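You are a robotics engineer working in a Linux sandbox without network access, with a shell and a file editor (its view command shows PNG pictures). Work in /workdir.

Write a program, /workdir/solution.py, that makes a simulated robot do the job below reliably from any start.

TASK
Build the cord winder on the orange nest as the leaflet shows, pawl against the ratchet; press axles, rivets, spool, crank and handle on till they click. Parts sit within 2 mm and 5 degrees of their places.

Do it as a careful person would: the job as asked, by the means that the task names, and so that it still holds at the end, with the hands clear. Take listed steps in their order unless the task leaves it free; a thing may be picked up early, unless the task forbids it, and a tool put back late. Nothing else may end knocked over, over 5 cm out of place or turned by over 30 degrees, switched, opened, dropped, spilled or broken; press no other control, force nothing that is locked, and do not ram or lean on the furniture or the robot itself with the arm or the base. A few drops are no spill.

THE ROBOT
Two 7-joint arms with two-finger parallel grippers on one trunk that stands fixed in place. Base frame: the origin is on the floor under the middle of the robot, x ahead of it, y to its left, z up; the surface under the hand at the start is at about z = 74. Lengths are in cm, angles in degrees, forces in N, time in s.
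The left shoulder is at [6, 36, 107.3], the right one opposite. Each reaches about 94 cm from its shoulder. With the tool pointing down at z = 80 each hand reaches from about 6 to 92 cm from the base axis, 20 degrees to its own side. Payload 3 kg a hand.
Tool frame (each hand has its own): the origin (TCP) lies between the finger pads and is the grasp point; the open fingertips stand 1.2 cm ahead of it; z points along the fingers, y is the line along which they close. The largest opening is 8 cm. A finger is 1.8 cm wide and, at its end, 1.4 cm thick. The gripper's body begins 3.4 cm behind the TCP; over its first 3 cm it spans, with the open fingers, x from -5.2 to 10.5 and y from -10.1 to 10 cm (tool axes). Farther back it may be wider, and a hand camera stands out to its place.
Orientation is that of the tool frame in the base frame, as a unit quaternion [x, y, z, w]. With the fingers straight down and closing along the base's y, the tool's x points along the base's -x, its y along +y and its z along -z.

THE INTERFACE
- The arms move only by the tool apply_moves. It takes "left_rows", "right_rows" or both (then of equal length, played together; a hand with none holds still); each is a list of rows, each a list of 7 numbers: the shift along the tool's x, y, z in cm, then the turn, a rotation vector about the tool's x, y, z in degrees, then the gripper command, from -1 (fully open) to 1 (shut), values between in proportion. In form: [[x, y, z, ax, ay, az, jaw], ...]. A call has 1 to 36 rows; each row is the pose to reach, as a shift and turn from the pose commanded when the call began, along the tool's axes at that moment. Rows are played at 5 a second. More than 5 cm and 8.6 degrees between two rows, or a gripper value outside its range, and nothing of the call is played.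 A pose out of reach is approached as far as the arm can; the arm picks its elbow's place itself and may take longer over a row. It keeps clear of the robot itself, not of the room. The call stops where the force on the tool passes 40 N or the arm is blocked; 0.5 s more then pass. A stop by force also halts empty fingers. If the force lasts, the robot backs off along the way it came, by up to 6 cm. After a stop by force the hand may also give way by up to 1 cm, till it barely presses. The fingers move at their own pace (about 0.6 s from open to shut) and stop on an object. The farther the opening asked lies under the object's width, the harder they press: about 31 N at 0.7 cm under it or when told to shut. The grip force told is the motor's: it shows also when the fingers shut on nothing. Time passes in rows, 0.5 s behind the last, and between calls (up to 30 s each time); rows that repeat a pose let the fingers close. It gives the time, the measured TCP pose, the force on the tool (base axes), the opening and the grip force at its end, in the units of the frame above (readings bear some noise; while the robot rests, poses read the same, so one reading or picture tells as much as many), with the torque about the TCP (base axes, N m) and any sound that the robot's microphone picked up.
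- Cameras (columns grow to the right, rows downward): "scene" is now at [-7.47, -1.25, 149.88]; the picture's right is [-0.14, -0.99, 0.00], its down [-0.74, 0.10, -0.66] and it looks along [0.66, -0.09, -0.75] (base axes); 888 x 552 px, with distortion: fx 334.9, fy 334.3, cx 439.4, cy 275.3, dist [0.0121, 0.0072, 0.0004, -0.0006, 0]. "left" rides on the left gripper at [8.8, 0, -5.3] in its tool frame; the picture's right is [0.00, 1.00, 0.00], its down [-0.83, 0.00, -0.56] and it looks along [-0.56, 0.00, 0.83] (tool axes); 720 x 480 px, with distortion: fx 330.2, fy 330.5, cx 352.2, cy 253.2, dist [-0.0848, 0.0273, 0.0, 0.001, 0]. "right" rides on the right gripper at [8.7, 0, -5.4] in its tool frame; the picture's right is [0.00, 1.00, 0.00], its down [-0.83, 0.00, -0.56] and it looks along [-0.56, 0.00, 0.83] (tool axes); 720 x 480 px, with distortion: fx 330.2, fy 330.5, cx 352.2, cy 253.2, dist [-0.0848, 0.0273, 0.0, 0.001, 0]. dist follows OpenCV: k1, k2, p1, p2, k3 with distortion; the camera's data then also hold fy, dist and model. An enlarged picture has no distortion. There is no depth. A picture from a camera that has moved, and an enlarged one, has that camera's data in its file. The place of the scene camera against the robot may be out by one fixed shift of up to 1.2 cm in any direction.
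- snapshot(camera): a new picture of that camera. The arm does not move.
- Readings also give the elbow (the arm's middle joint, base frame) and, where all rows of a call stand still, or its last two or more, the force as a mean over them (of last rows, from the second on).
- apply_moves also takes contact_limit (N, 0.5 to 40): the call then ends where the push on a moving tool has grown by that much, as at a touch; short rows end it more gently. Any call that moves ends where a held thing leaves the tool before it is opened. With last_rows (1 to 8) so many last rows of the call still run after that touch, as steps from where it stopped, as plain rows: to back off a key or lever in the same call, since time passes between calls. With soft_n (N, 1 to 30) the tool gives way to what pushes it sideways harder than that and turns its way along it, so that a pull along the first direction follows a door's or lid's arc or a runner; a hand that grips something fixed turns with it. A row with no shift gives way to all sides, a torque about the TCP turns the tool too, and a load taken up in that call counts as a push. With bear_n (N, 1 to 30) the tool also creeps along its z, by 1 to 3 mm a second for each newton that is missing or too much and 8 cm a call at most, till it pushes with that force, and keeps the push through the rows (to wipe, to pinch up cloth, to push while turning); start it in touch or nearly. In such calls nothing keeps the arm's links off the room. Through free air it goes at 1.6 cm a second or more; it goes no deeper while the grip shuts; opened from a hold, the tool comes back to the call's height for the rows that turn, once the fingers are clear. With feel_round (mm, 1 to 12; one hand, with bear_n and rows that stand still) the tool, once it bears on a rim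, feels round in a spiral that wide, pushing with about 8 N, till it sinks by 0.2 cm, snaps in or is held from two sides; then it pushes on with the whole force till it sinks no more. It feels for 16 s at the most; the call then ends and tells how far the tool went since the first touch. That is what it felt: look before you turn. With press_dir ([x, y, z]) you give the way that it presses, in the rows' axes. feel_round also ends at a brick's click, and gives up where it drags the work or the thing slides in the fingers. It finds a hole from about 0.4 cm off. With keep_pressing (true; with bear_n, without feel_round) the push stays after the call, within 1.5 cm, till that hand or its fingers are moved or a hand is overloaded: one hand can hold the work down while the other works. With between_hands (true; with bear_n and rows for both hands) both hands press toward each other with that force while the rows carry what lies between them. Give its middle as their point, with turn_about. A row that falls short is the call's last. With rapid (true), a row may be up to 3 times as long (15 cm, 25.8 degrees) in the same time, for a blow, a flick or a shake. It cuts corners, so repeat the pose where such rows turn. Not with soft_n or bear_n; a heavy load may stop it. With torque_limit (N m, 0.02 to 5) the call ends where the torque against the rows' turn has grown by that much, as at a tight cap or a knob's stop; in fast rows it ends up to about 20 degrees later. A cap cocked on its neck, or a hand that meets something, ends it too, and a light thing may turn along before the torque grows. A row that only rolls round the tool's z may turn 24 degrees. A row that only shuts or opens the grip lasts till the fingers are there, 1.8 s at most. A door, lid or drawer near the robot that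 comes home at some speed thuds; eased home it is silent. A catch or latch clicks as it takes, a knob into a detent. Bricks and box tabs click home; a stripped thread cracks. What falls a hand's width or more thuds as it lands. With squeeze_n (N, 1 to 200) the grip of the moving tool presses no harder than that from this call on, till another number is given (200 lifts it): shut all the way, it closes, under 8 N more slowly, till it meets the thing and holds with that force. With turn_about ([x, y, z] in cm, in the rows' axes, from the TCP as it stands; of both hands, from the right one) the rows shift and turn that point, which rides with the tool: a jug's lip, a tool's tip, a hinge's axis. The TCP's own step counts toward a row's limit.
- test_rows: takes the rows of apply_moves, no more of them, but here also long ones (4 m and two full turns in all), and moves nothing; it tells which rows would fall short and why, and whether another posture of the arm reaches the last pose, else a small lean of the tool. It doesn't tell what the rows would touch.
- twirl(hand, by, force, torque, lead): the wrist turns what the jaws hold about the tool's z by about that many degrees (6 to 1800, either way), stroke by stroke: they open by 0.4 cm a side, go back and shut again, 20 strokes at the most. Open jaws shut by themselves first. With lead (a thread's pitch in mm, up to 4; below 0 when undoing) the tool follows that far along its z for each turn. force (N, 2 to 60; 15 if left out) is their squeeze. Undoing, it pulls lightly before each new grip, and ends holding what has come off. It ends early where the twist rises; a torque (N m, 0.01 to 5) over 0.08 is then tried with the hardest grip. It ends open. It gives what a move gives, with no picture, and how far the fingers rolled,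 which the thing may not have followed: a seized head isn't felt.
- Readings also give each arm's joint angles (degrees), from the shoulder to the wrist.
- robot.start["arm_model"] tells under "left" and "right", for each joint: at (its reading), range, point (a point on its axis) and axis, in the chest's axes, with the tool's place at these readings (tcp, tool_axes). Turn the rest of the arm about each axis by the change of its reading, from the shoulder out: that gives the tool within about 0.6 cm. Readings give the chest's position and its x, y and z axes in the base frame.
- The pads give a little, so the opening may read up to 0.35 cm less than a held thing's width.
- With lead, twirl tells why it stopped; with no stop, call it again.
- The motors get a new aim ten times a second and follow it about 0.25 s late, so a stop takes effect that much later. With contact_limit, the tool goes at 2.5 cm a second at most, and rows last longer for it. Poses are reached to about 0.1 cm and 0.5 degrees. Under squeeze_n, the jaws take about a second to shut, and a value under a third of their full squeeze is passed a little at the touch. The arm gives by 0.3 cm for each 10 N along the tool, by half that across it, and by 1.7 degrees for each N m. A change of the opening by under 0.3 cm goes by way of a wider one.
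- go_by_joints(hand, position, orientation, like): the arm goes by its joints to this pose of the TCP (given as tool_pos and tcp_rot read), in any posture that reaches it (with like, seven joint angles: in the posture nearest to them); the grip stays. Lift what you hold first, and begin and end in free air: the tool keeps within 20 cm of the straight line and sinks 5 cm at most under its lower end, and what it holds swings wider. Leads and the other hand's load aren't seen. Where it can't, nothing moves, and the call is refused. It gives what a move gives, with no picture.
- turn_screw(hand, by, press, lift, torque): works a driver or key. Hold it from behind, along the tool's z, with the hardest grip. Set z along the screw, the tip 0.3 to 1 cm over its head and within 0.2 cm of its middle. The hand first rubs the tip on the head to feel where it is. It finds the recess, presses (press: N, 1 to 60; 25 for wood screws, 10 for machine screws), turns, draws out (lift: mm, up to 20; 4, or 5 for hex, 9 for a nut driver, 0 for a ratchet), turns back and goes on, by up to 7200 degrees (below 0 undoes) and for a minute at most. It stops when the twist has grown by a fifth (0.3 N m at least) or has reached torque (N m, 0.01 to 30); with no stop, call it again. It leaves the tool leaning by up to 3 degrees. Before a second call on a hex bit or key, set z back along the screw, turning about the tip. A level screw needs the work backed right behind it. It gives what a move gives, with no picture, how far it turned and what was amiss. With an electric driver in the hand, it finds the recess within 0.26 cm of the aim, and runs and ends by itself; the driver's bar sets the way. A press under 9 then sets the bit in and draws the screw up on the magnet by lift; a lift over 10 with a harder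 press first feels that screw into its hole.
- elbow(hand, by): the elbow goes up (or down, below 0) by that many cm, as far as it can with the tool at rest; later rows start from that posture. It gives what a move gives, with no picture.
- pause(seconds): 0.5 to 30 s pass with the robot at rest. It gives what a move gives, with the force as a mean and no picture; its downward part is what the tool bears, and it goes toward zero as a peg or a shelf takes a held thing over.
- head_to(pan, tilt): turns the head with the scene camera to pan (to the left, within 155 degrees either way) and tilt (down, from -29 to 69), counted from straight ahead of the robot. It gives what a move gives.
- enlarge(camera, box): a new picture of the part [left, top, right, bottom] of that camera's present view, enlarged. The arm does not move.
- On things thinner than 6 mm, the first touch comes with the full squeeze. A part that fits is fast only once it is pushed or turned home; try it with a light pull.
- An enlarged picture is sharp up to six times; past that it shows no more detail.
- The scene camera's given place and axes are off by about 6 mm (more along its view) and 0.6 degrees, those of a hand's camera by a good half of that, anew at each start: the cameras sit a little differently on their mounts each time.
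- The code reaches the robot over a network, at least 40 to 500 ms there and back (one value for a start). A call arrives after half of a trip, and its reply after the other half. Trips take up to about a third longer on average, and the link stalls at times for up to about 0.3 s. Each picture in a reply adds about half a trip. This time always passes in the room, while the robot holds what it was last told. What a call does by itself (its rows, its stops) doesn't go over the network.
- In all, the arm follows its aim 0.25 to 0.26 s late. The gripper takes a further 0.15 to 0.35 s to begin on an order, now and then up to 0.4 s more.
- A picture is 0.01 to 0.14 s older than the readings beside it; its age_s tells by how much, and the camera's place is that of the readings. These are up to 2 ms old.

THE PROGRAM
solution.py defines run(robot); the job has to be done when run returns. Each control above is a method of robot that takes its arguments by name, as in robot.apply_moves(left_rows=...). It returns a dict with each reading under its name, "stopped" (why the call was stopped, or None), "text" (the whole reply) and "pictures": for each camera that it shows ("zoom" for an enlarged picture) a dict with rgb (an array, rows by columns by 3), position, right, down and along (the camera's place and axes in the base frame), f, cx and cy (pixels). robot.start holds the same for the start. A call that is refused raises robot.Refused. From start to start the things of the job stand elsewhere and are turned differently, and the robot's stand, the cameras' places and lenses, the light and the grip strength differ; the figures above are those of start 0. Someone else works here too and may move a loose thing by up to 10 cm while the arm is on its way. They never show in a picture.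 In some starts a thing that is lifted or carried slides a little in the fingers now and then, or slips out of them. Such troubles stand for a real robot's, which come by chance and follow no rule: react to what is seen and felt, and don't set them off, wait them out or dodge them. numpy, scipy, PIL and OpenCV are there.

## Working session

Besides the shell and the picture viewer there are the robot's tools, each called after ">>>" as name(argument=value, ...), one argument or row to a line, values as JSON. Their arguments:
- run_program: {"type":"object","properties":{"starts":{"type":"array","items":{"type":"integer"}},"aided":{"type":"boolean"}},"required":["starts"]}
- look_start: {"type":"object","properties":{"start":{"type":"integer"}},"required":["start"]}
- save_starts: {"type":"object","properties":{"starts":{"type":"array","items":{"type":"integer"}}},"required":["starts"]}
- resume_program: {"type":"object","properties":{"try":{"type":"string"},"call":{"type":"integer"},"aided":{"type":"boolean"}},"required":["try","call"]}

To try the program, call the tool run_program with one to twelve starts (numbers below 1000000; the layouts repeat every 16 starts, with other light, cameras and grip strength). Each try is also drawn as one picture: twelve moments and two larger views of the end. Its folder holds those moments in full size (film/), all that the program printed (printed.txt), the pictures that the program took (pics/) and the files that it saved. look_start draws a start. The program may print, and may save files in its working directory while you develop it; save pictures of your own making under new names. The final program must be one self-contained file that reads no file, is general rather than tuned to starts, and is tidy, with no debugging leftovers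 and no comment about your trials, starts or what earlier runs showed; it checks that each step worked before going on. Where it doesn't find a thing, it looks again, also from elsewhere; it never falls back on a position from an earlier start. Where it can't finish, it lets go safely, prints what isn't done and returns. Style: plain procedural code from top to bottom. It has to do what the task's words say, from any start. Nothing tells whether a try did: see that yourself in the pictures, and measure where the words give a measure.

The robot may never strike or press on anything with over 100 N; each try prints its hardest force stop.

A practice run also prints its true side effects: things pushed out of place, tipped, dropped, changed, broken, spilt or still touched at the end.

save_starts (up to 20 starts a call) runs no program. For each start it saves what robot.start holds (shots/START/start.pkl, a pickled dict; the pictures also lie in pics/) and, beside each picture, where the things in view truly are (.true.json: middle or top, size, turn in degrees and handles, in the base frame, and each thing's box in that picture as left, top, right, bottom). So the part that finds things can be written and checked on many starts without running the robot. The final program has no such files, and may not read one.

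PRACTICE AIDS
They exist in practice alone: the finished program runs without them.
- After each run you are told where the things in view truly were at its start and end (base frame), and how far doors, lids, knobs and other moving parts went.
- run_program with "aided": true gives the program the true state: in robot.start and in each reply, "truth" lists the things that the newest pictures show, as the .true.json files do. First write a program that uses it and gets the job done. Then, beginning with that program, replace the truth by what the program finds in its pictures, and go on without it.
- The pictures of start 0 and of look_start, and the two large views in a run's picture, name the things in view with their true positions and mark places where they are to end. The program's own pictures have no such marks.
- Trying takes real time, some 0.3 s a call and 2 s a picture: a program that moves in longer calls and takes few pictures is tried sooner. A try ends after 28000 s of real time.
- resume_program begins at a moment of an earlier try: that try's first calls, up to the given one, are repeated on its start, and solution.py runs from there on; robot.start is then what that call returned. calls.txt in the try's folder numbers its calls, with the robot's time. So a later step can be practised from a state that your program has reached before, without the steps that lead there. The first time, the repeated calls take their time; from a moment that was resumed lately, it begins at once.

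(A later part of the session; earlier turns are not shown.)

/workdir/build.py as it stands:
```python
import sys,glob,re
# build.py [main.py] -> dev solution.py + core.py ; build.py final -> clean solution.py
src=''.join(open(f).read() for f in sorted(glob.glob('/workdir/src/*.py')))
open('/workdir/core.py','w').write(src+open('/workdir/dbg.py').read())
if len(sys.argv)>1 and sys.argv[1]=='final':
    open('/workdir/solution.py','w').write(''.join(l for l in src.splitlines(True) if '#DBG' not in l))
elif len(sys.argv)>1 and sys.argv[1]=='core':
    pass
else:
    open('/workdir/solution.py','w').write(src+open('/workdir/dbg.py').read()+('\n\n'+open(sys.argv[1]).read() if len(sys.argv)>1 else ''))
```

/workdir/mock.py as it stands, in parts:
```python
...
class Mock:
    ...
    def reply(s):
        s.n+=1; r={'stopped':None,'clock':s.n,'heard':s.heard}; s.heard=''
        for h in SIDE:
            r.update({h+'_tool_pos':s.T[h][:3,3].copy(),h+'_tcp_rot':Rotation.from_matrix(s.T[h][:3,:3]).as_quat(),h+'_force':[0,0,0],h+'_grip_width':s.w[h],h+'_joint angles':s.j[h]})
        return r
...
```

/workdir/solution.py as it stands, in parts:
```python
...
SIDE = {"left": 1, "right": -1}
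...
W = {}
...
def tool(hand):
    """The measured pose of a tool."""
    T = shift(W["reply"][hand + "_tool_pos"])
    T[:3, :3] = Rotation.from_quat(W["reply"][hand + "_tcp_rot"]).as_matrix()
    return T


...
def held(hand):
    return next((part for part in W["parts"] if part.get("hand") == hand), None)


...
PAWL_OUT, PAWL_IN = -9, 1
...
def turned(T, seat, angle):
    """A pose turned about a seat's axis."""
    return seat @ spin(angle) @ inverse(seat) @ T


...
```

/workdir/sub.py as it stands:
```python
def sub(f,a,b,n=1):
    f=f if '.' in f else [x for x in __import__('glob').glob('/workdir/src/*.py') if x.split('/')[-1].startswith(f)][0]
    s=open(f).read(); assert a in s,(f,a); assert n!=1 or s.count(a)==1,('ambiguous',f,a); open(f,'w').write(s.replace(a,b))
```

```bash
cd /workdir && sed -n 165,285p src/10_base.py
```

```text
def reachable(hand, T, spare=0.6):
    return reach_left(hand, T) > spare and posture(hand, T) is not None


def held(hand):
    return next((part for part in W["parts"] if part.get("hand") == hand), None)


def width_of(hand):
    return W["reply"][hand + "_grip_width"]


def take_note(reply):
    """Keeps the readings of a reply, counts clicks, and breaks off where a part has left the fingers."""
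    W["reply"] = reply
    W["clicks"] += any(sound in reply.get("heard", "") for sound in ("snap", "click"))
    if reply["stopped"]:
        W["aim"] = {hand: tool(hand) for hand in SIDE}
    for hand in SIDE:
        part = held(hand)
        if part and width_of(hand) < 0.15:
            del part["hand"]
            part["pose"] = None
            raise Trouble(f"the {part['kind']} slipped out of the fingers")


def play(hand, poses, jaws=None, **options):
    """Plays tool poses as rows and keeps track of the commanded pose."""
    if jaws is None:
        jaws = [W["opening"][hand]] * len(poses)
    for first in range(0, len(poses), 36):
        rows = []
        for T, opening in zip(poses[first:first + 36], jaws[first:first + 36]):
            step = inverse(W["aim"][hand]) @ T
            rows.append([float(v) for v in (*step[:3, 3], *rotation_of(step), np.clip(1 - opening / 4, -1, 1))])
        reply = W["robot"].apply_moves(**{hand + "_rows": rows}, **options)
        log("play", hand, len(rows), options, reply[hand + "_tool_pos"], "miss", np.round(reply[hand + "_tool_pos"] - T[:3, 3], 2), "F", reply[hand + "_force"], "w", reply[hand + "_grip_width"], reply["stopped"] or "", extra(reply))  #DBG
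        W["aim"][hand], W["opening"][hand] = T, opening
        take_note(reply)
        miss = inverse(T) @ tool(hand)
        if np.linalg.norm(miss[:3, 3]) > 0.9 or np.linalg.norm(rotation_of(miss)) > 1.2 or "bear_n" in options:
            W["aim"][hand] = tool(hand)
        if reply["stopped"]:
            break
    return reply


def line(A, B, step):
    """Poses from A to B in a straight line."""
    count = np.ceil(max(np.linalg.norm(B[:3, 3] - A[:3, 3]) / step, np.linalg.norm(rotation_of(inverse(A) @ B)) / 8, 1))
    return [blend(A, B, share) for share in np.arange(1, count + 1) / count]


def move(hand, *stations, step=4.5, **options):
    """Moves a tool through the given poses in straight lines."""
    poses = [W["aim"][hand]]
    for T in stations:
        poses += line(poses[-1], T, step)
    return play(hand, poses[1:], **options)


def halfway(hand, start, end):
    """The posture halfway along the straight line between two, and whether the way by the joints strays from it."""
    A, B, middle = (arm_frames(hand, joints)[0] for joints in (start, end, (start + end) / 2))
    between = (A[:3, 3] + B[:3, 3]) / 2
    strays = middle[2, 3] < min(A[2, 3], B[2, 3]) - 1 or np.linalg.norm(middle[:3, 3] - between) > 6
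    middle[:3, 3] = between
    return posture(hand, middle, 3), strays


def route(hand, start, end, depth=2):
    """The postures by way of which the tool keeps near the straight line."""
    middle, strays = halfway(hand, start, end)
    if middle is None or not strays or depth == 0:
        return [end]
    return route(hand, start, middle, depth - 1) + route(hand, middle, end, depth - 1)


def joints_of(hand):
    return np.array(W["reply"][hand + "_joint angles"])


def take_posture(hand, joints, T, depth=3):
    """Takes a tool to a pose by the joints, in halves where the robot refuses the whole way."""
    try:
        reply = W["robot"].go_by_joints(hand=hand, position=T[:3, 3].tolist(), like=joints.tolist(),
                                        orientation=Rotation.from_matrix(T[:3, :3]).as_quat().tolist())
    except W["robot"].Refused as refusal:
        log("REFUSED", hand, np.round(joints_of(hand)), np.round(joints), np.round(T[:3, 3], 1), depth, refusal)  #DBG
        middle = halfway(hand, joints_of(hand), joints)[0]
        if middle is None or depth == 0:
            raise Trouble("the arm finds no way to a pose") from refusal
        take_posture(hand, middle, arm_frames(hand, middle)[0], depth - 1)
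        return take_posture(hand, joints, T, depth - 1)
    log("travel", hand, reply[hand + "_tool_pos"], "miss", np.round(reply[hand + "_tool_pos"] - T[:3, 3], 2), np.int32(reply[hand + "_joint angles"]), "w", reply[hand + "_grip_width"], reply["stopped"] or "", extra(reply))  #DBG
    W["aim"][hand] = T
    take_note(reply)
    if reply["stopped"]:
        raise Trouble("the arm was stopped on its way")


def travel(hand, T):
    """Takes a tool through free air by the joints, which also puts the elbow back on top."""
    end = posture(hand, T, 3)
    if end is None:
        raise Trouble("a pose is out of reach")
    for joints in route(hand, joints_of(hand), end)[:-1]:
        take_posture(hand, joints, arm_frames(hand, joints)[0])
    take_posture(hand, end, T)


def wait():
    """Lets the arms come to rest and takes new readings."""
    take_note(W["robot"].pause(seconds=0.5))


def park(hand, by=travel):
    """Takes a hand out of the way, to its own side."""
    home = tool_frame([44, 38 * SIDE[hand], W["table"] + 30])
```

```bash
cd /workdir && cat src/60_handling.py
```

```text
# ---------------------------------------------------------------- handling parts

def force(hand):
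    return np.array(W["reply"].get(hand + "_mean force", W["reply"][hand + "_force"]))


def creep(hand, T, step=0.5, limit=4.0, tries=0, slow_end=False):
    """Takes a tool to a pose in short steps that make up for its lag; False where it meets something on the way."""
    free, lag = force(hand), np.zeros(3)
    ending = [T @ shift(0, 0, -short) for short in ((0.3, 0.18, 0.08, 0) if slow_end else (0,))]
    for station in line(tool(hand), ending[0], step) + ending[1:] + [None] * tries:
        if station is None:
            if np.linalg.norm(tool(hand)[:3, 3] - T[:3, 3]) < 0.05:
                break
            station = T
        stopped = play(hand, [shift(lag) @ station], contact_limit=limit)["stopped"]
        if stopped or np.linalg.norm(force(hand) - free) > limit + 1.5:
            return False
        lag += 0.4 * (station[:3, 3] - tool(hand)[:3, 3])
    return True


def sink(hand, T):
    """Lowers a tool toward a pose, giving way sideways, till it bears; tells how much too high it stays."""
    clicks = W["clicks"]
    for _ in range(40):
        push, gap = force(hand), tool(hand)[2, 3] - T[2, 3]
        log("   sink %.2f" % gap, np.round(tool(hand)[:2, 3] - T[:2, 3], 2), push, W["reply"].get("heard", ""))  #DBG
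        if push[2] > 4 or W["clicks"] > clicks or gap < -0.5 or tool(hand)[2, 3] - W["aim"][hand][2, 3] > 0.65:
            break
        give = 0.015 * push[:2] * (abs(push[:2]) > 1)
        if play(hand, [shift(*give, -0.2) @ W["aim"][hand]] * 3)["stopped"]:
            break
    return tool(hand)[2, 3] - T[2, 3]


def press(hand, newtons):
    """Presses down with a force, and a little toward the shoulder because the loaded arm gives outward."""
    inward = unit((W["shoulder"][hand] - tool(hand)[:3, 3]) * [1, 1, 0])
    play(hand, [W["aim"][hand]] * 8, bear_n=newtons, press_dir=(unit(0.1 * inward - UP) @ tool(hand)[:3, :3]).tolist())
    log("   press", newtons, np.round(tool(hand)[:3, 3], 2), force(hand), W["reply"].get("heard", ""))  #DBG


def ease(hand):
    """Takes the load off a tool that bears on something."""
    for _ in range(5):
        if np.linalg.norm(force(hand)) < 2.5:
            break
        play(hand, [shift(force(hand) * [0.012, 0.012, 0.035]) @ W["aim"][hand]] * 4)
        W["aim"][hand] = tool(hand)


def let_go(hand, opening):
    """Opens a gripper and draws it back."""
    part = held(hand)
    if part:
        part["pose"] = tool(hand) @ inverse(part["grip"])
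        del part["hand"]
    set_jaws(hand, min(opening, 8))
    move(hand, tool(hand) @ shift(0, 0, -3.5), step=0.5)


def holds(hand, width):
    return width - 0.4 < width_of(hand) < width + 0.2


def centred(grip, planned):
    """A grip once the fingers have pushed the part into the middle."""
    return grip @ shift(0, (inverse(grip) @ planned)[1, 3], 0)


def on_nest(part):
    return (abs(apply(inverse(W["nest"]) @ part["pose"], SKIN[part["kind"]])) < [9.5, 4.4, 12]).all(1).any()


def still_there(part, hand):
    """Whether a picture from where the hand is shows a part at its known place."""
    kind, pose = part["kind"], part["pose"]
    views = fine_patches(part, middle_of(part), [shoot(hand, middle_of(part), SIZE[kind] + 1)])
    log("still there", kind, round(agreement(kind, pose, views), 2), round(crispness(kind, pose, views, TOOTHED.get(kind)), 2))  #DBG
    score = min(agreement(kind, pose, views) + 0.25, crispness(kind, pose, views, TOOTHED.get(kind)))
    part["balks"] = 0 if score > 0.55 - 0.2 * part["balks"] else part["balks"] + 1
    return part["balks"] == 0


def grasp(part, plan):
    """Grips a part as planned, and tells whether it is held; if not, the hand draws back."""
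    hand, pose = plan["hand"], plan.get("pose", part["pose"])
    T = pose @ plan["G"]
    log("PICK", part["kind"], hand, "cost", round(plan["cost"], 2), "w", plan["width"], "lean", round(angle_between(T[:3, 2], -UP)), "tip", np.round(apply(plan["G"], [0, 0, TIP]), 2))  #DBG
    park(OTHER[hand], go)
    go(hand, T @ shift(0, 0, -3.5))
    set_jaws(hand, plan["opening"])
    if not on_nest(part) and not still_there(part, hand):
        return False
    if creep(hand, T, tries=3, slow_end=True):
        set_jaws(hand, 0)
        if holds(hand, plan["width"]):
            grip = centred(inverse(pose) @ tool(hand), plan["G"])
            part.update(hand=hand, grip=grip, width=plan["width"], firm=plan["firm"], clicked=False, pushed=False)
            ease(hand)
            return True
    let_go(hand, plan["opening"])
    return False


def pick(part, plan):
    """Takes a part up; a grip that fails, or that is to be the last, is noted so that another comes next."""
    tried = shift(-middle_of(part)) @ part["pose"] @ plan["G"]
    gripped = grasp(part, plan)
    if "direct" in plan or not gripped:
        part["tried"].append(tried)
    if gripped:
        part.update(lifts=part["lifts"] + 1, doubts=0)
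        move(plan["hand"], shift(0, 0, 4) @ W["aim"][plan["hand"]], step=0.7)


def show(part):
    """Pictures of a held part over the bare table, from both hands."""
    hand, room, size = part["hand"], relief(), SIZE[part["kind"]]
    yaw = (115 if part["width"] > 3 else 90) * SIDE[hand]
    T = tool_frame([0, 0, 0], -yaw)
    pose = T @ inverse(part["grip"])
    lowest = min(apply(pose, SKIN[part["kind"]])[:, 2].min(), -TIP)
    spot = free_spots(4, room)[0]
    spot[:2] = max(spot[0], 40), np.clip(spot[1], -14, 14)
    T = hover(hand, shift(spot - apply(pose, MIDDLE[part["kind"]]) * [1, 1, 0] + (4 - lowest) * UP) @ T, room)
    point = apply(T @ inverse(part["grip"]), MIDDLE[part["kind"]])
    for distance in range(20, 40, 2):
        viewer = viewpoint(point, distance, yaw, 26)
        if gap_between(apply(viewer, gripper_skin(8)), apply(T, bulk(hand))) > 3.5 and reachable(OTHER[hand], viewer):
            break
    go(OTHER[hand], viewer, room)
    set_jaws(OTHER[hand], 8.0)
    wait()
    return [shoot(camera, point, size + 1.5) for camera in (hand, OTHER[hand])]


def coverage(kind, pose, views):
    """The area of a shape in the pictures that looks like the part, less what does not; steel mirrors anything."""
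    insides = [view["like"][paint(np.zeros(view["like"].shape, np.uint8), view, SHAPE[kind], pose, 1) > 0]
               for view in views]
    return sum(np.maximum(inside, -0.4 if kind == "axle" else -1).sum() for inside in insides) * views[0]["cell"] ** 2


def pose_in_hand(part, views):
    """The pose of a held part in some pictures, and how well they agree with it."""
    kind, T = part["kind"], views[0]["hands"][0][0]
    taken = T @ inverse(part["grip"])
    sliding = np.c_[T[:3, [0, 2]].T, np.zeros((2, 3))]
    if kind not in ROUND or kind in TOOTHED:
        sliding = np.vstack([sliding, np.r_[0, 0, 0, taken[:3, 2]]] + [np.r_[T[:3, 1], 0, 0, 0]] * (kind not in ROUND))
    swinging = np.vstack([sliding, np.r_[0, 0, 0, T[:3, 1]]]) if SIZE[kind] < 2.2 and part["firm"] else np.eye(6)
    rough = patches(kind, apply(taken, MIDDLE[kind]), views, 0.02 + 0.008 * SIZE[kind], but=part)
    poses = [max((T @ shift(x, 0, z + 0.5) @ turn([0, angle, 0]) @ shift(0, 0, -0.5) @ inverse(part["grip"])
                  for x in np.arange(-0.6, 0.7, 0.2) for z in np.arange(-0.2, 1.7, 0.2)),
                 key=lambda pose: coverage(kind, pose, rough))
             for angle in (0, -10, 10, -22, 22, -36, 36, -52, 52, -70, 70, 90)]
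    poses = [taken, poses[0]] * 2 + sorted(poses[1:], key=lambda pose: -coverage(kind, pose, rough))[:3]
    freedoms = [sliding] * 2 + [swinging] * 5
    poses = [fit(kind, pose, rough, (0.3, 0.2, 0.2), freedom, True) for pose, freedom in zip(poses, freedoms)]
    fine = fine_patches(part, apply(max(poses, key=lambda pose: coverage(kind, pose, rough)), MIDDLE[kind]), views)
    poses = [fit_teeth(kind, fit(kind, pose, fine, FINE, freedom, True), fine, freedom)
             for pose, freedom in zip(poses, freedoms)]
    areas = np.array([coverage(kind, pose, rough) for pose in poses])
    swung = np.array([angle_between(pose[:3, 2], taken[:3, 2]) for pose in poses])
    x, _, z = np.array([(pose - taken)[:3] @ np.r_[MIDDLE[kind], 1] @ T[:3, :3] for pose in poses]).T
    slight, wide = (0.25, 0.3) if kind in SLIM else (0.1, 0.12) if kind == "pawl" else (0.03, 0.12)
    doubts = np.interp(swung, [0, 0.2, 30], [0, slight, wide])
    doubts += 0.12 * abs(x) + 0.04 * abs(z) + 0.25 * np.maximum(-z, 0)
    edges = [crispness(kind, pose, fine, TOOTHED.get(kind)) for pose in poses]
    pose = poses[np.argmax(areas / max(areas.max(), 0.5) + edges - doubts)]
    log("swung", swung.round(1), areas.round(2), np.round(edges, 2))  #DBG
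    part["fine"] = fine  #DBG
    return pose, (agreement(kind, pose, fine) + crispness(kind, pose, fine)) / 2


def examine(part):
    """Measures how a part lies in the fingers; a small shift is only partly believed."""
    views = show(part)
    pose, score = pose_in_hand(part, views)
    log_hand(part, pose, score, views)  #DBG
    if score > 0.35:
        T = views[0]["hands"][0][0]
        slid = (pose @ part["grip"] - T)[:3, 3]
        doubted = slid * (abs(slid) < 0.2) * (0.7 if part["kind"] == "crank" else 0.35)
        part["grip"] = inverse(shift(-doubted) @ pose) @ T
    part["grip"] = from_above(part["kind"], part["grip"])


def set_down(part):
    """Stands a held part on a free stretch of the table."""
    hand, room = part["hand"], relief()
    poses, costs = release_costs(part, part["grip"], part["width"], room, free_spots(SIZE[part["kind"]], room))
    T = cheapest(hand, poses, costs[hand])[1]
    if T is None:
        raise Trouble(f"there is no place to set the {part['kind']} down")
    log("SET DOWN", part["kind"], round(costs[hand].min(), 2), np.round(T[:3, 3], 1))  #DBG
    hover(hand, T, room)
    if creep(hand, shift(0, 0, 0.25) @ T, 0.8):
        creep(hand, shift(0, 0, -0.04) @ T, 0.1, 2)
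    let_go(hand, part["width"] + 1)


def hand_over(part, seat):
    """Passes a part to the other hand in a grip that suits its seat, and tells whether there is such a grip."""
    hand, taker, room = part["hand"], OTHER[part["hand"]], relief()
    cost, G, width = second_grip(part["grip"], taking_grips(part["kind"], seat, room)[taker], side_view_of_gripper())
    log("HANDOVER", part["kind"], round(cost, 2), width)  #DBG
    if cost == np.inf:
        return False
    pose = meeting_pose(hand, part["grip"], G, free_spots(2, room)[0])
    park(taker, go)
    go(hand, pose @ part["grip"], room)
    wait()
    T = tool(hand) @ inverse(part["grip"]) @ G
    go(taker, T @ shift(0, 0, -7), room)
    set_jaws(taker, width + 1.6)
    if holds(hand, part["width"]) and creep(taker, T, tries=3):
        set_jaws(taker, 0)
        if holds(taker, width):
            grip = centred(part["grip"] @ inverse(tool(hand)) @ tool(taker), G)
            part.update(hand=taker, grip=grip, width=width, firm=True)
    leaver = OTHER[part["hand"]]
    set_jaws(leaver, max(width, part["width"]) + 1.6)
    move(leaver, tool(leaver) @ shift(0, 0, -7), step=0.7)
    park(leaver, go)
    return True


def swung_cover(pose, end, length):
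    """The pose of the cover after one of its ends has been pulled so far toward the robot."""
    pivot = pose @ shift(-4 * end, 0, 0)
    return pivot @ spin(-np.sign(pose[0, 1]) * end * np.degrees(length / 9.5)) @ inverse(pivot) @ pose


def plan_dragging(part):
    """The best way to hook the fingertips behind an end of the cover and to pull it away from the leaflet, or None."""
    pose, room, without, best = part["pose"], relief(), relief(part), {"cost": np.inf}
    away = -np.sign(pose[0, 1]) * pose[:3, 1]
    near_side = SKIN["cover"][SKIN["cover"][:, 1] * pose[0, 1] < 0]
    pitches, facing = (10, 14, 17, 20, 23, 26, -30, -34, -38, -43), wrap(heading(pose) + 90, 180)
    ways = np.array(list(product((5.5, 6.8), (1.2, 1.45), (0, -15, 15, -28, 28), pitches, (1.1, 0.8, 0.6))))
    for end in (-1, 1):
        T = np.array([tool_frame(apply(pose, [along * end, 0, HEIGHT["cover"]]) - away * (2.9 + behind + abs(yaw) / 50),
                                 facing + yaw + 180 * (pitch < 0), pitch) @ shift(0, 0, depth - TIP)
                      for along, behind, yaw, pitch, depth in ways])
        costs = {hand: cost + abs(ways[:, 2]) / 25 + ways[:, 0] / 3 - ways[:, 4]
                 for hand, cost in seat_costs(T, 0, room).items()}
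        possible = np.minimum(*costs.values()) < np.inf
        T, costs = T[possible], {hand: cost[possible] for hand, cost in costs.items()}
        for length in np.arange(0.5, 4.6, 0.5):
            if headroom(apply(swung_cover(pose, end, length), near_side), without[0.4]) < -0.3:
                break
            blocked = room_cost(shift(away * (length + 0.3)) @ T, (0,), without) == np.inf
            for hand in SIDE:
                costs[hand][blocked] = np.inf
                cost, start = cheapest(hand, T, costs[hand] - 2 * length + 0.5 * end * pose[:3, 0] @ W["board"][:3, 1],
                                       best["cost"])
                if length >= 2 and cost < best["cost"]:
                    best = dict(cost=cost, hand=hand, T=start, length=length, away=away,
                                after=partial(swung_cover, pose, end))
    return best if "hand" in best else None


def fingertip_poses(body):
    """Poses of the shut fingertips for a push along x on points that rest on z = 0, and their costs."""
    tips, top, poses, costs = np.vstack(fingers(FINGER_SKIN, 0)), body[:, 2].max(), [], []
    for yaw, pitch, height in product(range(0, 360, 45), (0, 12, 24, -13, -26, -39), (0.16, 0.45, 0.75, 1.15)):
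        T = tool_frame([0, 0, 0], yaw, pitch)
        T[2, 3] = height - apply(T, tips)[:, 2].min()
        x, y, z = apply(T, tips).T
        if height < top - 0.3:
            back, touching = body[:, 0].min() - 0.35 - x[z < top + 0.1].max(), y[z < max(0.7 * top, height + 0.1)]
            for aside in (-touching.min(), -touching.max(), -touching.mean(), 0.3 - touching.min(),
                          -0.3 - touching.max()):
                met = body[(abs(body[:, 1] - aside - touching.mean()) < np.ptp(touching) / 2 + 0.1)
                           & (body[:, 2] > height - 0.25)]
                if len(met) and met[met[:, 0] < met[:, 0].min() + 0.45, 2].max() > height + 0.35:
                    poses.append(shift(back, aside, 0) @ T)
                    costs.append(height + abs(aside + touching.mean()))
    return np.array(poses), np.array(costs)


def plan_nudging(part):
    """The best way to push a part with the shut fingertips to where it has more room, or None."""
    pose, room, without, best = part["pose"], relief(), relief(part, (0, 0.1, 0.2, 0.4, 0.8)), {"cost": np.inf}
    body, middle = apply(pose, SKIN[part["kind"]]), middle_of(part)
    floor = body[:, 2].min()
    space = cv2.distanceTransform(np.uint8(abs(without[0.1] - floor) < 0.3), cv2.DIST_L2, 3) / 10
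    core = body + (middle - body) * [0.3, 0.3, 0]
    for angle in ANY:
        frame = shift(*middle[:2], floor) @ spin(heading(W["nest"]) + angle)
        if headroom(core + frame[:3, 0] * 0.8, without[0]) < -0.3:
            continue
        poses, awkward = fingertip_poses(apply(inverse(frame), body))
        away, T = frame[:3, 0], frame @ poses
        costs = seat_costs(T, 0, room)
        left = np.flatnonzero(np.minimum(*costs.values()) < np.inf)
        for length in np.arange(0.8, 15, 0.7):
            left = left[room_cost(shift(away * (length + 0.35)) @ T[left], (0,), without) < np.inf]
            if not len(left) or headroom(core + away * length, without[0]) < -0.3:
                break
            gain = 4 * min(space[cells(middle + away * length)] - SIZE[part["kind"]], 2.5)
            gain += np.cos(np.radians(angle) + 2 * part["nudges"])
            for hand in SIDE:
                cost, start = cheapest(hand, T[left], (costs[hand] + awkward)[left] + 0.1 * length - gain, best["cost"])
                if cost < best["cost"]:
                    best = dict(cost=cost, hand=hand, T=start, length=length, away=away,
                                after=partial(shifted, pose, away))
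    return best if "hand" in best else None


def shifted(pose, away, length):
    return shift(away * length) @ pose


def drag(part, plan):
    """Moves a part over the bench with the shut fingertips, as planned."""
    hand, T, away = plan["hand"], plan["T"], plan["away"]
    log("DRAG", part["kind"], round(plan["length"], 1), np.round(away, 2), hand, np.round(T[:3, 3], 1), np.round(T[:3, 2], 2))  #DBG
    part["nudges"] += 1
    park(OTHER[hand], go)
    go(hand, T @ shift(0, 0, -4))
    set_jaws(hand, 0)
    if creep(hand, T, tries=2, slow_end=True):
        move(hand, shift(away * (plan["length"] + 0.3)) @ T, step=0.3, contact_limit=8)
        part["pose"] = plan["after"](max((tool(hand) - T)[:3, 3] @ away - 0.3, 0))
    move(hand, shift(-0.3 * away) @ tool(hand) @ shift(0, 0, -4), step=0.7)
```

```bash
cd /workdir && cat dbg.py | head -70; cat runs/03[12]_start*/log.txt | grep -E "^.*(play|travel)" | sed -E 's/.* w [-0-9.]+ //' | sed -E 's/[0-9]+(\.[0-9]+)?/N/g' | cut -c1-110 | sort | uniq -c | sort -rn | head -20
```

```text
# ---------------------------------------------------------------- debug (dev build only)
import pickle as _pickle, time as _time, os as _os
_T0 = _time.time()
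_KEPT = []
_LOG = []


def log(*a):
    if not _LOG:
        _LOG.append(open("log.txt", "w") if W.get("robot") is not None else __import__("sys").stdout)
    with np.printoptions(suppress=True, linewidth=250):
        print("[%4.0f %5.0f v%d]" % (_time.time() - _T0, W.get("reply", {}).get("clock", 0), len(_KEPT)), *a, file=_LOG[0], flush=True)


def extra(reply):
    known = ("left", "right", "chest", "head", "clock", "stopped", "text", "truth", "pictures")
    return {k: v for k, v in reply.items() if not k.startswith(known)} or ""


def keep(view):
    _KEPT.append({k: v for k, v in view.items() if k != "rgb"})
    _pickle.dump((_KEPT, W["camera"]), open("views.pkl", "wb"))


class Counted:
    def __init__(s, robot, n=0):
        s.robot, s.n, s.start, s.Refused, s.truth = robot, n, robot.start, robot.Refused, robot.start.get("truth")

    def __getattr__(s, k):
        def call(**kw):
            r = getattr(s.robot, k)(**kw)
            s.n += 1
            s.truth = r.get("truth") or s.truth
            return r
        return call


def dump(name):
    log("CHECKPOINT", name, "call", W["robot"].n)
    _pickle.dump({**{k: v for k, v in W.items() if k not in ("robot", "views", "ground")}, "calls": W["robot"].n}, open(name + ".pkl", "wb"))


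def restore(robot, path):
    W.clear()
    W.update(_pickle.load(open(path, "rb")))
    W["robot"] = Counted(robot, W["calls"])
    if "board" in W: map_ground()


_NAME = {'white gear case': 'case', 'clear gear cover': 'cover', 'blue drive gear': 'blue', 'green idler gear': 'green', 'yellow ratchet gear': 'yellow', 'long black pawl': 'pawl', 'brass spacer': 'spacer', 'steel axle': 'axle', 'black push rivet': 'rivet'}


def versus_truth(kind, pose):
    t = getattr(W.get("robot"), "truth", None)
    if not t: return ""
    P = np.vstack(SHAPE[kind]); c = apply(pose, (P.min(0) + P.max(0)) / 2)
    ths = [x for x in (t["things"] if isinstance(t, dict) else t) if _NAME.get(x["name"]) == kind]
    if not ths: return ""
    th = min(ths, key=lambda x: np.linalg.norm(c - x["centre"]))
    return f"TRUTH d {np.round(c - th['centre'], 2)} tilt {tilt_of(pose):.1f}/{th['tilt']} yaw {heading(pose):.1f}/{th['yaw']}"


def overlay(v, kind, pose, pieces=None, size=240):
    k = size / v['rgb'].shape[1]
    im = cv2.resize(np.ascontiguousarray((255 * (v['rgb'] / 255.) ** 0.75).astype(np.uint8)), None, fx=k, fy=k, interpolation=cv2.INTER_CUBIC)
    lk = cv2.resize(np.dstack([np.uint8(127 + 127 * v['like'])] * 3), None, fx=k, fy=k, interpolation=cv2.INTER_NEAREST)
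    if pose is not None:
        _, px, _, _ = outline(v, pieces or SHAPE[kind], pose, 300)
  12852  
   1261  {'stops so far': 'N, the hardest at N N'}
    118  {'heard': 'snap'}
     26 stopped in row N (left hand): the force on the tool changed by as much as was asked; the commanded pose now li
     18 stopped in row N (right hand): the force on the tool changed by as much as was asked; the commanded pose now l
     14  {'heard': 'snap', 'stops so far': 'N, the hardest at N N'}
      2 stopped in row N (right hand): the held thing left the tool; the commanded pose is now the measured one 
      2 stopped (left hand): the held thing left the tool; the commanded pose is now the measured one 
      1 stopped in row N (right hand): the held thing left the tool; the commanded pose is now the measured one {'stop
      1 stopped in row N (right hand): the force on the tool passed its limit at N N (the readings are from after the 
      1 stopped in row N (left hand): the held thing left the tool; the commanded pose is now the measured one 
      1 stopped in row N (left hand): the force on the tool passed its limit at N N (the readings are from after the s
      1 stopped (left hand): the held thing left the tool; the commanded pose is now the measured one {'stops so far':
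```

```bash
cd /workdir && cat > e.py <<'EOF'
from sub import sub
sub('70','''PAWL_OUT, PAWL_IN = -9, 1
''','''PAWL_OUT, PAWL_IN = -9, 1
# The turn with which a part goes on: the pawl clear of the ratchet, the crank ahead by the play of the gears.
LEAD = {"pawl": PAWL_OUT, "crank": 1.5}
''')
sub('70','''turned(home, seat, PAWL_OUT * (kind == "pawl"))''','''turned(home, seat, LEAD.get(kind, 0))''')
sub('10','''        W["aim"] = {hand: tool(hand) for hand in SIDE}
    for hand in SIDE:
        part = held(hand)
''','''        W["aim"] = {hand: tool(hand) for hand in SIDE}
        if "its limit" in reply["stopped"]:
            print(f"A hand met something hard at {reply['clock']:.0f} s.")
    for hand in SIDE:
        part = held(hand)
''')
EOF
python3 e.py && python3 build.py final && diff final_v1.py solution.py; grep -h "passed its limit" runs/032_start*/log.txt | cut -c1-420; cat runmock.sh; grep -n "clock\|stopped" mock.py | head
```

```text
184a185,186
>         if "its limit" in reply["stopped"]:
>             print(f"A hand met something hard at {reply['clock']:.0f} s.")
2048a2051,2052
> # The turn with which a part goes on: the pawl clear of the ratchet, the crank ahead by the play of the gears.
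> LEAD = {"pawl": PAWL_OUT, "crank": 1.5}
2124c2128
<     T = first = turned(home, seat, PAWL_OUT * (kind == "pawl"))
---
>     T = first = turned(home, seat, LEAD.get(kind, 0))
[1522  1292 v158] play right 1 {'contact_limit': 4.0} [46.11, -8.09, 75.26] miss [-0.01  0.05  0.01] F [0.9, 0.2, -0.2] w 2.59 stopped in row 1 (right hand): the force on the tool passed its limit at 40 N (the readings are from after the stop); the commanded pose is now the measured one {'stops so far': '1, the hardest at 40 N'}
[1698  1509 v178] play left 1 {'contact_limit': 4.0} [88.2, 15.27, 75.52] miss [-0.11 -0.05  0.09] F [-0.6, -1.1, 1.4] w 2.61 stopped in row 1 (left hand): the force on the tool passed its limit at 40 N (the readings are from after the stop); the commanded pose is now the measured one {'stops so far': '1, the hardest at 40 N'}
#!/bin/bash
# runmock.sh layouts... (two at a time), output in /tmp/mock.txt
rm -f /tmp/mock.txt; echo "$@" | tr ' ' '\n' | OMP_NUM_THREADS=1 OPENBLAS_NUM_THREADS=1 xargs -P2 -I{} sh -c 'timeout 500 python3 mock.py {} >> /tmp/mock.txt 2>&1'
12:        s.n+=1; r={'stopped':None,'clock':s.n,'heard':s.heard}; s.heard=''
```

```bash
cd /workdir && cp solution.py final_v2.py && rm -rf src_bak15 && cp -r src src_bak15 && python3 -m py_compile solution.py && timeout 560 ./runmock.sh 12 14; tail -8 /tmp/mock.txt | cut -c1-300; cmp solution.py final_v2.py && echo same
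```

```text
12 44s 955 green:r1.2 down0.0 case:l1.2 down0.0 case:r1.1 | axle:l0.5 | axle:l0.5 | axle:l0.4 | axle:l0.5 | blue:r1.0 | yellow:r1.3/14 | pawl:l2.3 | green:l1.2 | spacer:l2.8/15 | spacer:l2.1 | cover:l2.0/15 | rivet:l1.6 | rivet:l1.5 | rivet:l1.5 | rivet:l3.6/38 down0.9 rivet:r1.5 | crank:r1.7 | spoo
14 45s 975 blue:l0.4 down0.0 handle:r0.5 down0.0 case:l1.2 down0.0 case:l1.1 | axle:l0.5 | axle:l0.4 | axle:l4.0/6 HANDOVER axle 1.34 | axle:l0.5 | blue:l0.9 | yellow:r0.9 | pawl:l2.2 | green:l1.2 | spacer:l2.1 | spacer:l2.3 | cover:r0.9/15 | rivet:l1.5 | rivet:l2.2/15 | rivet:l1.6 | rivet:l3.9/15 |
same
```

>>> run_program(
  starts=[140,141,142,143,150,155],
  aided=false,
)

```text
start 140: the program ran to its end; ended at 2178 s after 1545 calls; force stops 1, the hardest at 40 N; side effects: none; picture: runs/035_start140/film.png
truly, at the start (base frame, cm): white gear case middle [75.9, 13.5, 75.7], turned -83.0 degrees; clear gear cover middle [76.4, -6.5, 75.3], turned -73.0 degrees; blue drive gear middle [77.3, -25.9, 75.8], turned -39.0 degrees; green idler gear middle [58.8, -2.8, 75.8], turned 106.0 degrees; yellow ratchet gear middle [51.3, -14.2, 76.4], turned -26.0 degrees; long black pawl middle [64.1, 21.1, 75.9], turned 138.0 degrees; brass spacer middle [41.3, 30.9, 74.4], turned -119.0 degrees; brass spacer middle [54.1, 13.6, 74.4], turned 83.0 degrees; steel axle middle [76.2, 25.8, 75.7], turned -37.0 degrees; steel axle middle [67.5, -0.8, 75.7], turned -142.0 degrees; steel axle middle [49.6, 1.4, 75.7], turned -12.0 degrees; steel axle middle [64.4, 3.7, 75.7], turned -171.0 degrees; black push rivet middle [85.5, 26.2, 74.9], turned 126.0 degrees; black push rivet middle [39.7, 23.6, 74.9], turned 68.0 degrees; black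 push rivet middle [69.2, 8.9, 74.9], turned 36.0 degrees; black push rivet middle [41.3, 17.7, 74.9], turned -146.0 degrees
truly, at the end (base frame, cm): white gear case middle [58.9, 1.5, 76.9], turned -89.0 degrees; clear gear cover middle [58.8, 1.5, 77.6], turned -89.0 degrees; blue drive gear middle [58.7, 5.9, 78.3], turned 33.0 degrees; green idler gear middle [58.8, 2.7, 77.0], turned 176.0 degrees; yellow ratchet gear middle [58.9, -0.3, 78.2], turned 91.0 degrees; long black pawl middle [59.0, -2.7, 77.0], turned -88.0 degrees; brass spacer middle [58.2, -3.1, 78.1], turned -146.0 degrees; brass spacer middle [58.9, 2.7, 78.1], turned 112.0 degrees; steel axle middle [58.2, -3.1, 77.3], turned -69.0 degrees; steel axle middle [58.9, 2.7, 77.3], turned -129.0 degrees; steel axle middle [58.7, 5.9, 77.3], turned 112.0 degrees; black push rivet middle [57.1, -5.6, 78.9], turned 116.0 degrees; black push rivet middle [56.8, 8.4, 78.9], turned 88.0 degrees; black push rivet middle [60.6, 8.5, 78.9], turned -9.0 degrees; black push rivet middle [60.9, -5.5, 78.9], turned -160.0 degrees; spool of red cord middle [58.9, -0.3, 80.2], turned 45.0 degrees
Fitted the case, 1.0 mm from its place.
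Fitted the axle, 1.0 mm from its place.
Fitted the axle, 1.0 mm from its place.
Fitted the axle, 0.9 mm from its place.
Fitted the axle, 0.9 mm from its place.
Fitted the blue, 1.0 mm from its place.
Fitted the yellow, 1.6 mm from its place.
Fitted the pawl, 0.9 mm from its place.
Fitted the green, 0.4 mm from its place.
Fitted the spacer, 0.7 mm from its place.
Fitted the spacer, 1.0 mm from its place.
Fitted the cover, 0.9 mm from its place.
Fitted the rivet, 1.2 mm from its place.
Fitted the rivet, 0.4 mm from its place.
A hand met something hard at 1667 s.
Fitted the rivet, 1.0 mm from its place.
Fitted the rivet, 0.5 mm from its place.
Fitted the crank, 0.6 mm from its place.
Fitted the spool, 0.7 mm from its place.
Fitted the handle, 3.1 mm from its place.
The cord winder is built.

start 141: the program ran to its end; ended at 2689 s after 1650 calls; force stops 0; side effects: none; picture: runs/035_start141/film.png
truly, at the start (base frame, cm): white gear case middle [84.9, 15.7, 75.7], turned 78.0 degrees; clear gear cover middle [87.5, -13.9, 75.3], turned -86.0 degrees; blue drive gear middle [59.5, -1.9, 75.8], turned 1.0 degrees; green idler gear middle [67.9, -8.3, 75.8], turned 20.0 degrees; yellow ratchet gear middle [76.1, -41.6, 75.8], turned 65.0 degrees; long black pawl middle [50.8, 12.8, 74.7], turned -38.0 degrees; brass spacer middle [74.3, 23.6, 75.6], turned 164.0 degrees; brass spacer middle [73.0, 28.5, 74.6], turned 0.0 degrees; steel axle middle [60.9, 18.7, 75.7], turned 48.0 degrees; steel axle middle [76.4, -7.5, 75.7], turned 101.0 degrees; steel axle middle [80.5, -4.7, 75.7], turned 149.0 degrees; steel axle middle [67.0, 31.7, 75.7], turned -130.0 degrees; black push rivet middle [80.6, -8.1, 74.9], turned -54.0 degrees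; black push rivet middle [55.5, 32.5, 74.9], turned 80.0 degrees; black push rivet middle [58.8, -16.4, 74.9], turned 123.0 degrees; black push rivet middle [70.5, 9.1, 74.9], turned 97.0 degrees
truly, at the end (base frame, cm): white gear case middle [69.0, -3.4, 76.9], turned -90.0 degrees; clear gear cover middle [69.0, -3.4, 77.6], turned -90.0 degrees; blue drive gear middle [69.0, 1.0, 78.2], turned -23.0 degrees; green idler gear middle [69.0, -2.2, 77.0], turned 131.0 degrees; yellow ratchet gear middle [69.0, -5.2, 78.2], turned 91.0 degrees; long black pawl middle [69.1, -7.6, 77.0], turned -89.0 degrees; brass spacer middle [69.0, -2.2, 78.1], turned 74.0 degrees; brass spacer middle [68.2, -8.0, 78.1], turned -26.0 degrees; steel axle middle [69.0, -5.2, 77.3], turned -58.0 degrees; steel axle middle [69.0, 1.0, 77.3], turned 174.0 degrees; steel axle middle [69.0, -2.2, 77.3], turned 133.0 degrees; steel axle middle [68.2, -8.0, 77.3], turned -133.0 degrees; black push rivet middle [70.9, -10.4, 78.8], turned -86.0 degrees; black push rivet middle [67.1, -10.4, 78.8], turned -7.0 degrees; black push rivet middle [67.1, 3.6, 78.9], turned -161.0 degrees; black push rivet middle [70.9, 3.6, 78.9], turned 98.0 degrees
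Fitted the case, 0.4 mm from its place.
Fitted the axle, 0.8 mm from its place.
Fitted the axle, 0.9 mm from its place.
Fitted the axle, 0.6 mm from its place.
Fitted the axle, 0.7 mm from its place.
Fitted the blue, 0.4 mm from its place.
Fitted the yellow, 0.5 mm from its place.
Fitted the pawl, 0.9 mm from its place.
Fitted the green, 0.6 mm from its place.
Fitted the spacer, 0.6 mm from its place.
Fitted the spacer, 0.6 mm from its place.
Fitted the cover, 0.4 mm from its place.
Fitted the rivet, 0.7 mm from its place.
Fitted the rivet, 1.0 mm from its place.
Fitted the rivet, 0.9 mm from its place.
Fitted the rivet, 0.4 mm from its place.
Fitted the crank, 0.4 mm from its place.
Fitted the spool, 0.5 mm from its place.
Fitted the handle, 0.5 mm from its place.
The cord winder is built.

start 142: the program ran to its end; ended at 2443 s after 1740 calls; force stops 0; side effects: none; picture: runs/035_start142/film.png
truly, at the start (base frame, cm): white gear case middle [77.1, 10.7, 75.7], turned -90.0 degrees; clear gear cover middle [76.0, -13.0, 75.3], turned -100.0 degrees; blue drive gear middle [58.2, 4.4, 77.0], turned 139.0 degrees; green idler gear middle [63.8, 19.4, 75.8], turned -151.0 degrees; yellow ratchet gear middle [49.6, -2.9, 75.8], turned -169.0 degrees; long black pawl middle [56.6, 24.4, 75.9], turned -158.0 degrees; brass spacer middle [59.8, 28.7, 75.6], turned -146.0 degrees; brass spacer middle [51.3, 12.0, 74.4], turned 95.0 degrees; steel axle middle [73.3, 33.0, 75.7], turned -101.0 degrees; steel axle middle [72.4, 21.8, 74.4], turned 69.0 degrees; steel axle middle [39.6, 3.9, 75.7], turned -154.0 degrees; steel axle middle [66.3, 12.5, 75.7], turned -45.0 degrees; black push rivet middle [60.9, 13.3, 74.9], turned 87.0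 degrees; black push rivet middle [52.5, 6.8, 74.9], turned 11.0 degrees; black push rivet middle [66.7, 36.4, 74.9], turned -16.0 degrees; black push rivet middle [70.3, 10.3, 74.9], turned -146.0 degrees
truly, at the end (base frame, cm): white gear case middle [59.0, 1.5, 76.9], turned -90.0 degrees; clear gear cover middle [59.0, 1.5, 77.6], turned -90.0 degrees; blue drive gear middle [58.9, 5.9, 78.2], turned 124.0 degrees; green idler gear middle [58.9, 2.7, 77.0], turned 122.0 degrees; yellow ratchet gear middle [59.0, -0.3, 78.2], turned 86.0 degrees; long black pawl middle [59.0, -2.7, 77.0], turned -88.0 degrees; brass spacer middle [58.2, -3.1, 78.1], turned -131.0 degrees; brass spacer middle [58.9, 2.7, 78.1], turned 77.0 degrees; steel axle middle [58.2, -3.1, 77.3], turned -144.0 degrees; steel axle middle [59.0, -0.3, 77.3], turned 73.0 degrees; steel axle middle [59.0, 2.7, 77.3], turned -125.0 degrees; steel axle middle [59.0, 5.9, 77.3], turned -30.0 degrees; black push rivet middle [60.8, 8.5, 78.8], turned 60.0 degrees; black push rivet middle [60.9, -5.5, 78.9], turned -48.0 degrees; black push rivet middle [57.1, -5.5, 78.9], turned -75.0 degrees; black push rivet middle [57.1, 8.5, 78.9], turned -149.0 degrees
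Fitted the case, 0.8 mm from its place.
Fitted the axle, 0.8 mm from its place.
Fitted the axle, 0.7 mm from its place.
Fitted the axle, 1.1 mm from its place.
Fitted the axle, 0.7 mm from its place.
Fitted the blue, 0.7 mm from its place.
Fitted the yellow, 0.5 mm from its place.
Fitted the pawl, 1.0 mm from its place.
Fitted the green, 0.5 mm from its place.
Fitted the spacer, 0.9 mm from its place.
Fitted the spacer, 0.5 mm from its place.
Fitted the cover, 0.9 mm from its place.
Fitted the rivet, 0.4 mm from its place.
Fitted the rivet, 0.4 mm from its place.
While fitting the rivet: the rivet slipped out of the fingers.
Fitted the rivet, 0.4 mm from its place.
Fitted the rivet, 0.4 mm from its place.
Fitted the crank, 0.7 mm from its place.
Fitted the spool, 0.4 mm from its place.
Fitted the handle, 0.9 mm from its place.
The cord winder is built.

start 143: the program ran to its end; ended at 2496 s after 1635 calls; force stops 0; side effects: none; picture: runs/035_start143/film.png
truly, at the start (base frame, cm): white gear case middle [74.1, 15.8, 75.7], turned 87.0 degrees; clear gear cover middle [76.0, -8.5, 75.3], turned -90.0 degrees; blue drive gear middle [72.0, -32.6, 75.8], turned -180.0 degrees; green idler gear middle [73.2, -25.8, 74.6], turned 65.0 degrees; yellow ratchet gear middle [59.2, -17.6, 77.0], turned 87.0 degrees; long black pawl middle [62.7, 22.6, 75.9], turned 55.0 degrees; brass spacer middle [53.6, 10.4, 74.6], turned 90.0 degrees; brass spacer middle [74.7, 34.2, 74.4], turned -35.0 degrees; steel axle middle [85.3, 25.5, 75.7], turned 53.0 degrees; steel axle middle [49.3, 8.0, 75.7], turned 110.0 degrees; steel axle middle [58.0, 13.8, 75.7], turned 105.0 degrees; steel axle middle [73.6, 30.6, 75.7], turned 46.0 degrees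; black push rivet middle [44.0, 34.9, 74.9], turned -57.0 degrees; black push rivet middle [45.7, 8.9, 74.9], turned 179.0 degrees; black push rivet middle [41.9, 13.4, 74.9], turned -178.0 degrees; black push rivet middle [41.5, -10.4, 74.9], turned 5.0 degrees
truly, at the end (base frame, cm): white gear case middle [59.0, 1.5, 76.9], turned -90.0 degrees; clear gear cover middle [59.0, 1.5, 77.6], turned -90.0 degrees; blue drive gear middle [58.9, 5.9, 78.3], turned -172.0 degrees; green idler gear middle [59.0, 2.7, 77.0], turned 145.0 degrees; yellow ratchet gear middle [59.0, -0.3, 78.2], turned 88.0 degrees; long black pawl middle [59.0, -2.7, 77.0], turned -91.0 degrees; brass spacer middle [59.0, 2.7, 78.1], turned 128.0 degrees; brass spacer middle [58.1, -3.1, 78.1], turned -23.0 degrees; steel axle middle [58.2, -3.1, 77.3], turned -20.0 degrees; steel axle middle [59.0, 2.7, 77.3], turned 93.0 degrees; steel axle middle [59.0, 5.9, 77.3], turned 90.0 degrees; steel axle middle [59.0, -0.3, 77.3], turned 15.0 degrees; black push rivet middle [57.1, -5.5, 78.9], turned -147.0 degrees; black push rivet middle [60.9, 8.5, 78.9], turned 163.0 degrees; black push rivet middle [57.1, 8.5, 78.9], turned -150.0 degrees; black push rivet middle [60.9, -5.5, 78.9], turned 4.0 degrees
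Fitted the case, 0.4 mm from its place.
Fitted the axle, 0.7 mm from its place.
Fitted the axle, 0.7 mm from its place.
Fitted the axle, 0.8 mm from its place.
Fitted the axle, 0.6 mm from its place.
Fitted the blue, 0.5 mm from its place.
Fitted the yellow, 1.0 mm from its place.
Fitted the pawl, 1.3 mm from its place.
Fitted the green, 0.5 mm from its place.
Fitted the spacer, 0.8 mm from its place.
While fitting the spacer: the spacer slipped out of the fingers.
Fitted the spacer, 0.6 mm from its place.
Fitted the cover, 1.2 mm from its place.
Fitted the rivet, 0.7 mm from its place.
Fitted the rivet, 0.7 mm from its place.
Fitted the rivet, 0.6 mm from its place.
Fitted the rivet, 0.5 mm from its place.
Fitted the crank, 1.0 mm from its place.
Fitted the spool, 0.5 mm from its place.
Fitted the handle, 1.0 mm from its place.
The cord winder is built.

start 150: the program ran to its end; ended at 2529 s after 1660 calls; force stops 0; side effects: none; picture: runs/035_start150/film.png
truly, at the start (base frame, cm): white gear case middle [72.1, -7.9, 75.7], turned 91.0 degrees; clear gear cover middle [81.3, -20.2, 75.3], turned -82.0 degrees; blue drive gear middle [55.4, -24.6, 75.8], turned 19.0 degrees; green idler gear middle [54.4, -38.9, 74.6], turned 74.0 degrees; yellow ratchet gear middle [63.1, -13.2, 77.0], turned -23.0 degrees; long black pawl middle [51.2, 24.5, 74.7], turned -52.0 degrees; brass spacer middle [62.7, 26.2, 74.4], turned 56.0 degrees; brass spacer middle [72.0, 15.7, 75.6], turned 99.0 degrees; steel axle middle [84.4, -6.6, 75.7], turned -101.0 degrees; steel axle middle [76.9, 12.2, 75.7], turned -107.0 degrees; steel axle middle [55.2, -7.7, 75.7], turned -16.0 degrees; steel axle middle [60.5, -20.5, 74.9], turned 27.0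 degrees; black push rivet middle [82.5, -3.3, 74.9], turned -104.0 degrees; black push rivet middle [56.8, 9.9, 74.9], turned 20.0 degrees; black push rivet middle [80.7, 12.0, 74.9], turned 71.0 degrees; black push rivet middle [72.7, 24.2, 74.9], turned -21.0 degrees
truly, at the end (base frame, cm): white gear case middle [64.0, -8.4, 76.9], turned -90.0 degrees; clear gear cover middle [63.9, -8.4, 77.6], turned -90.0 degrees; blue drive gear middle [63.9, -4.0, 78.2], turned 17.0 degrees; green idler gear middle [64.0, -7.2, 77.0], turned 120.0 degrees; yellow ratchet gear middle [64.0, -10.2, 78.2], turned -91.0 degrees; long black pawl middle [64.0, -12.6, 77.0], turned -90.0 degrees; brass spacer middle [63.1, -13.0, 78.1], turned -7.0 degrees; brass spacer middle [64.0, -7.2, 78.1], turned 102.0 degrees; steel axle middle [64.0, -10.2, 77.3], turned -56.0 degrees; steel axle middle [63.2, -13.0, 77.3], turned -152.0 degrees; steel axle middle [64.0, -4.0, 77.3], turned -3.0 degrees; black push rivet middle [65.9, -15.4, 78.9], turned -102.0 degrees; black push rivet middle [65.9, -1.4, 78.9], turned -73.0 degrees; black push rivet middle [62.1, -1.4, 78.8], turned 63.0 degrees; black push rivet middle [62.1, -15.4, 78.8], turned 25.0 degrees; spool of red cord middle [64.0, -10.2, 80.2], turned -138.0 degrees
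Fitted the case, 0.6 mm from its place.
Fitted the axle, 1.1 mm from its place.
Fitted the axle, 1.3 mm from its place.
Fitted the axle, 0.7 mm from its place.
Fitted the axle, 0.7 mm from its place.
Fitted the blue, 0.6 mm from its place.
Fitted the yellow, 0.5 mm from its place.
Fitted the pawl, 1.5 mm from its place.
Fitted the green, 0.7 mm from its place.
Fitted the spacer, 0.5 mm from its place.
Fitted the spacer, 0.6 mm from its place.
Fitted the cover, 0.9 mm from its place.
Fitted the rivet, 1.5 mm from its place.
Fitted the rivet, 0.5 mm from its place.
While fitting the rivet: the rivet slipped out of the fingers.
Fitted the rivet, 0.3 mm from its place.
Fitted the rivet, 1.0 mm from its place.
Fitted the crank, 0.3 mm from its place.
Fitted the spool, 0.5 mm from its place.
Fitted the handle, 0.6 mm from its place.
The cord winder is built.

start 155: the program ran to its end; ended at 2437 s after 1663 calls; force stops 0; side effects: none; picture: runs/035_start155/film.png
truly, at the start (base frame, cm): white gear case middle [85.6, -0.4, 75.7], turned -75.0 degrees; clear gear cover middle [85.0, -18.9, 75.3], turned -101.0 degrees; blue drive gear middle [67.2, -45.2, 75.8], turned -163.0 degrees; green idler gear middle [66.4, -29.3, 75.8], turned -161.0 degrees; yellow ratchet gear middle [73.2, -33.7, 77.0], turned 36.0 degrees; long black pawl middle [84.1, 25.3, 74.7], turned 49.0 degrees; brass spacer middle [88.4, 15.3, 74.4], turned -68.0 degrees; brass spacer middle [56.4, 18.2, 74.4], turned 24.0 degrees; steel axle middle [76.3, -5.0, 74.4], turned -69.0 degrees; steel axle middle [53.5, -1.7, 75.7], turned 127.0 degrees; steel axle middle [61.8, -1.2, 74.4], turned 109.0 degrees; steel axle middle [53.9, 22.2, 75.7], turned -41.0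 degrees; black push rivet middle [70.2, 25.5, 74.9], turned 128.0 degrees; black push rivet middle [61.6, -6.9, 74.9], turned 118.0 degrees; black push rivet middle [72.9, -19.9, 74.9], turned -78.0 degrees; black push rivet middle [59.2, 9.9, 74.9], turned 179.0 degrees
truly, at the end (base frame, cm): white gear case middle [69.0, -8.5, 76.9], turned -90.0 degrees; clear gear cover middle [69.0, -8.5, 77.6], turned -90.0 degrees; blue drive gear middle [68.9, -4.1, 78.2], turned -107.0 degrees; green idler gear middle [69.0, -7.3, 77.0], turned -134.0 degrees; yellow ratchet gear middle [68.9, -10.3, 78.2], turned 90.0 degrees; long black pawl middle [69.0, -12.7, 77.0], turned -91.0 degrees; brass spacer middle [68.1, -13.1, 78.1], turned -41.0 degrees; brass spacer middle [69.0, -7.3, 78.1], turned 22.0 degrees; steel axle middle [69.0, -4.1, 77.3], turned -90.0 degrees; steel axle middle [69.0, -10.3, 77.3], turned 123.0 degrees; steel axle middle [69.0, -7.3, 77.3], turned 74.0 degrees; steel axle middle [68.2, -13.1, 77.3], turned -81.0 degrees; black push rivet middle [67.1, -15.5, 78.8], turned 41.0 degrees; black push rivet middle [70.9, -1.5, 78.8], turned -167.0 degrees; black push rivet middle [70.9, -15.5, 78.9], turned -92.0 degrees; black push rivet middle [67.1, -1.5, 78.9], turned -152.0 degrees
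Fitted the case, 0.8 mm from its place.
Fitted the axle, 1.0 mm from its place.
Fitted the axle, 1.3 mm from its place.
Fitted the axle, 0.5 mm from its place.
Fitted the axle, 0.6 mm from its place.
Fitted the blue, 0.6 mm from its place.
Fitted the yellow, 1.5 mm from its place.
Fitted the pawl, 0.9 mm from its place.
Fitted the green, 1.1 mm from its place.
Fitted the spacer, 0.7 mm from its place.
Fitted the spacer, 0.7 mm from its place.
Fitted the cover, 0.5 mm from its place.
Fitted the rivet, 1.6 mm from its place.
Fitted the rivet, 0.5 mm from its place.
Fitted the rivet, 0.8 mm from its place.
Fitted the rivet, 1.0 mm from its place.
Fitted the crank, 1.6 mm from its place.
Fitted the spool, 0.9 mm from its place.
Fitted the handle, 0.7 mm from its place.
The cord winder is built.
```

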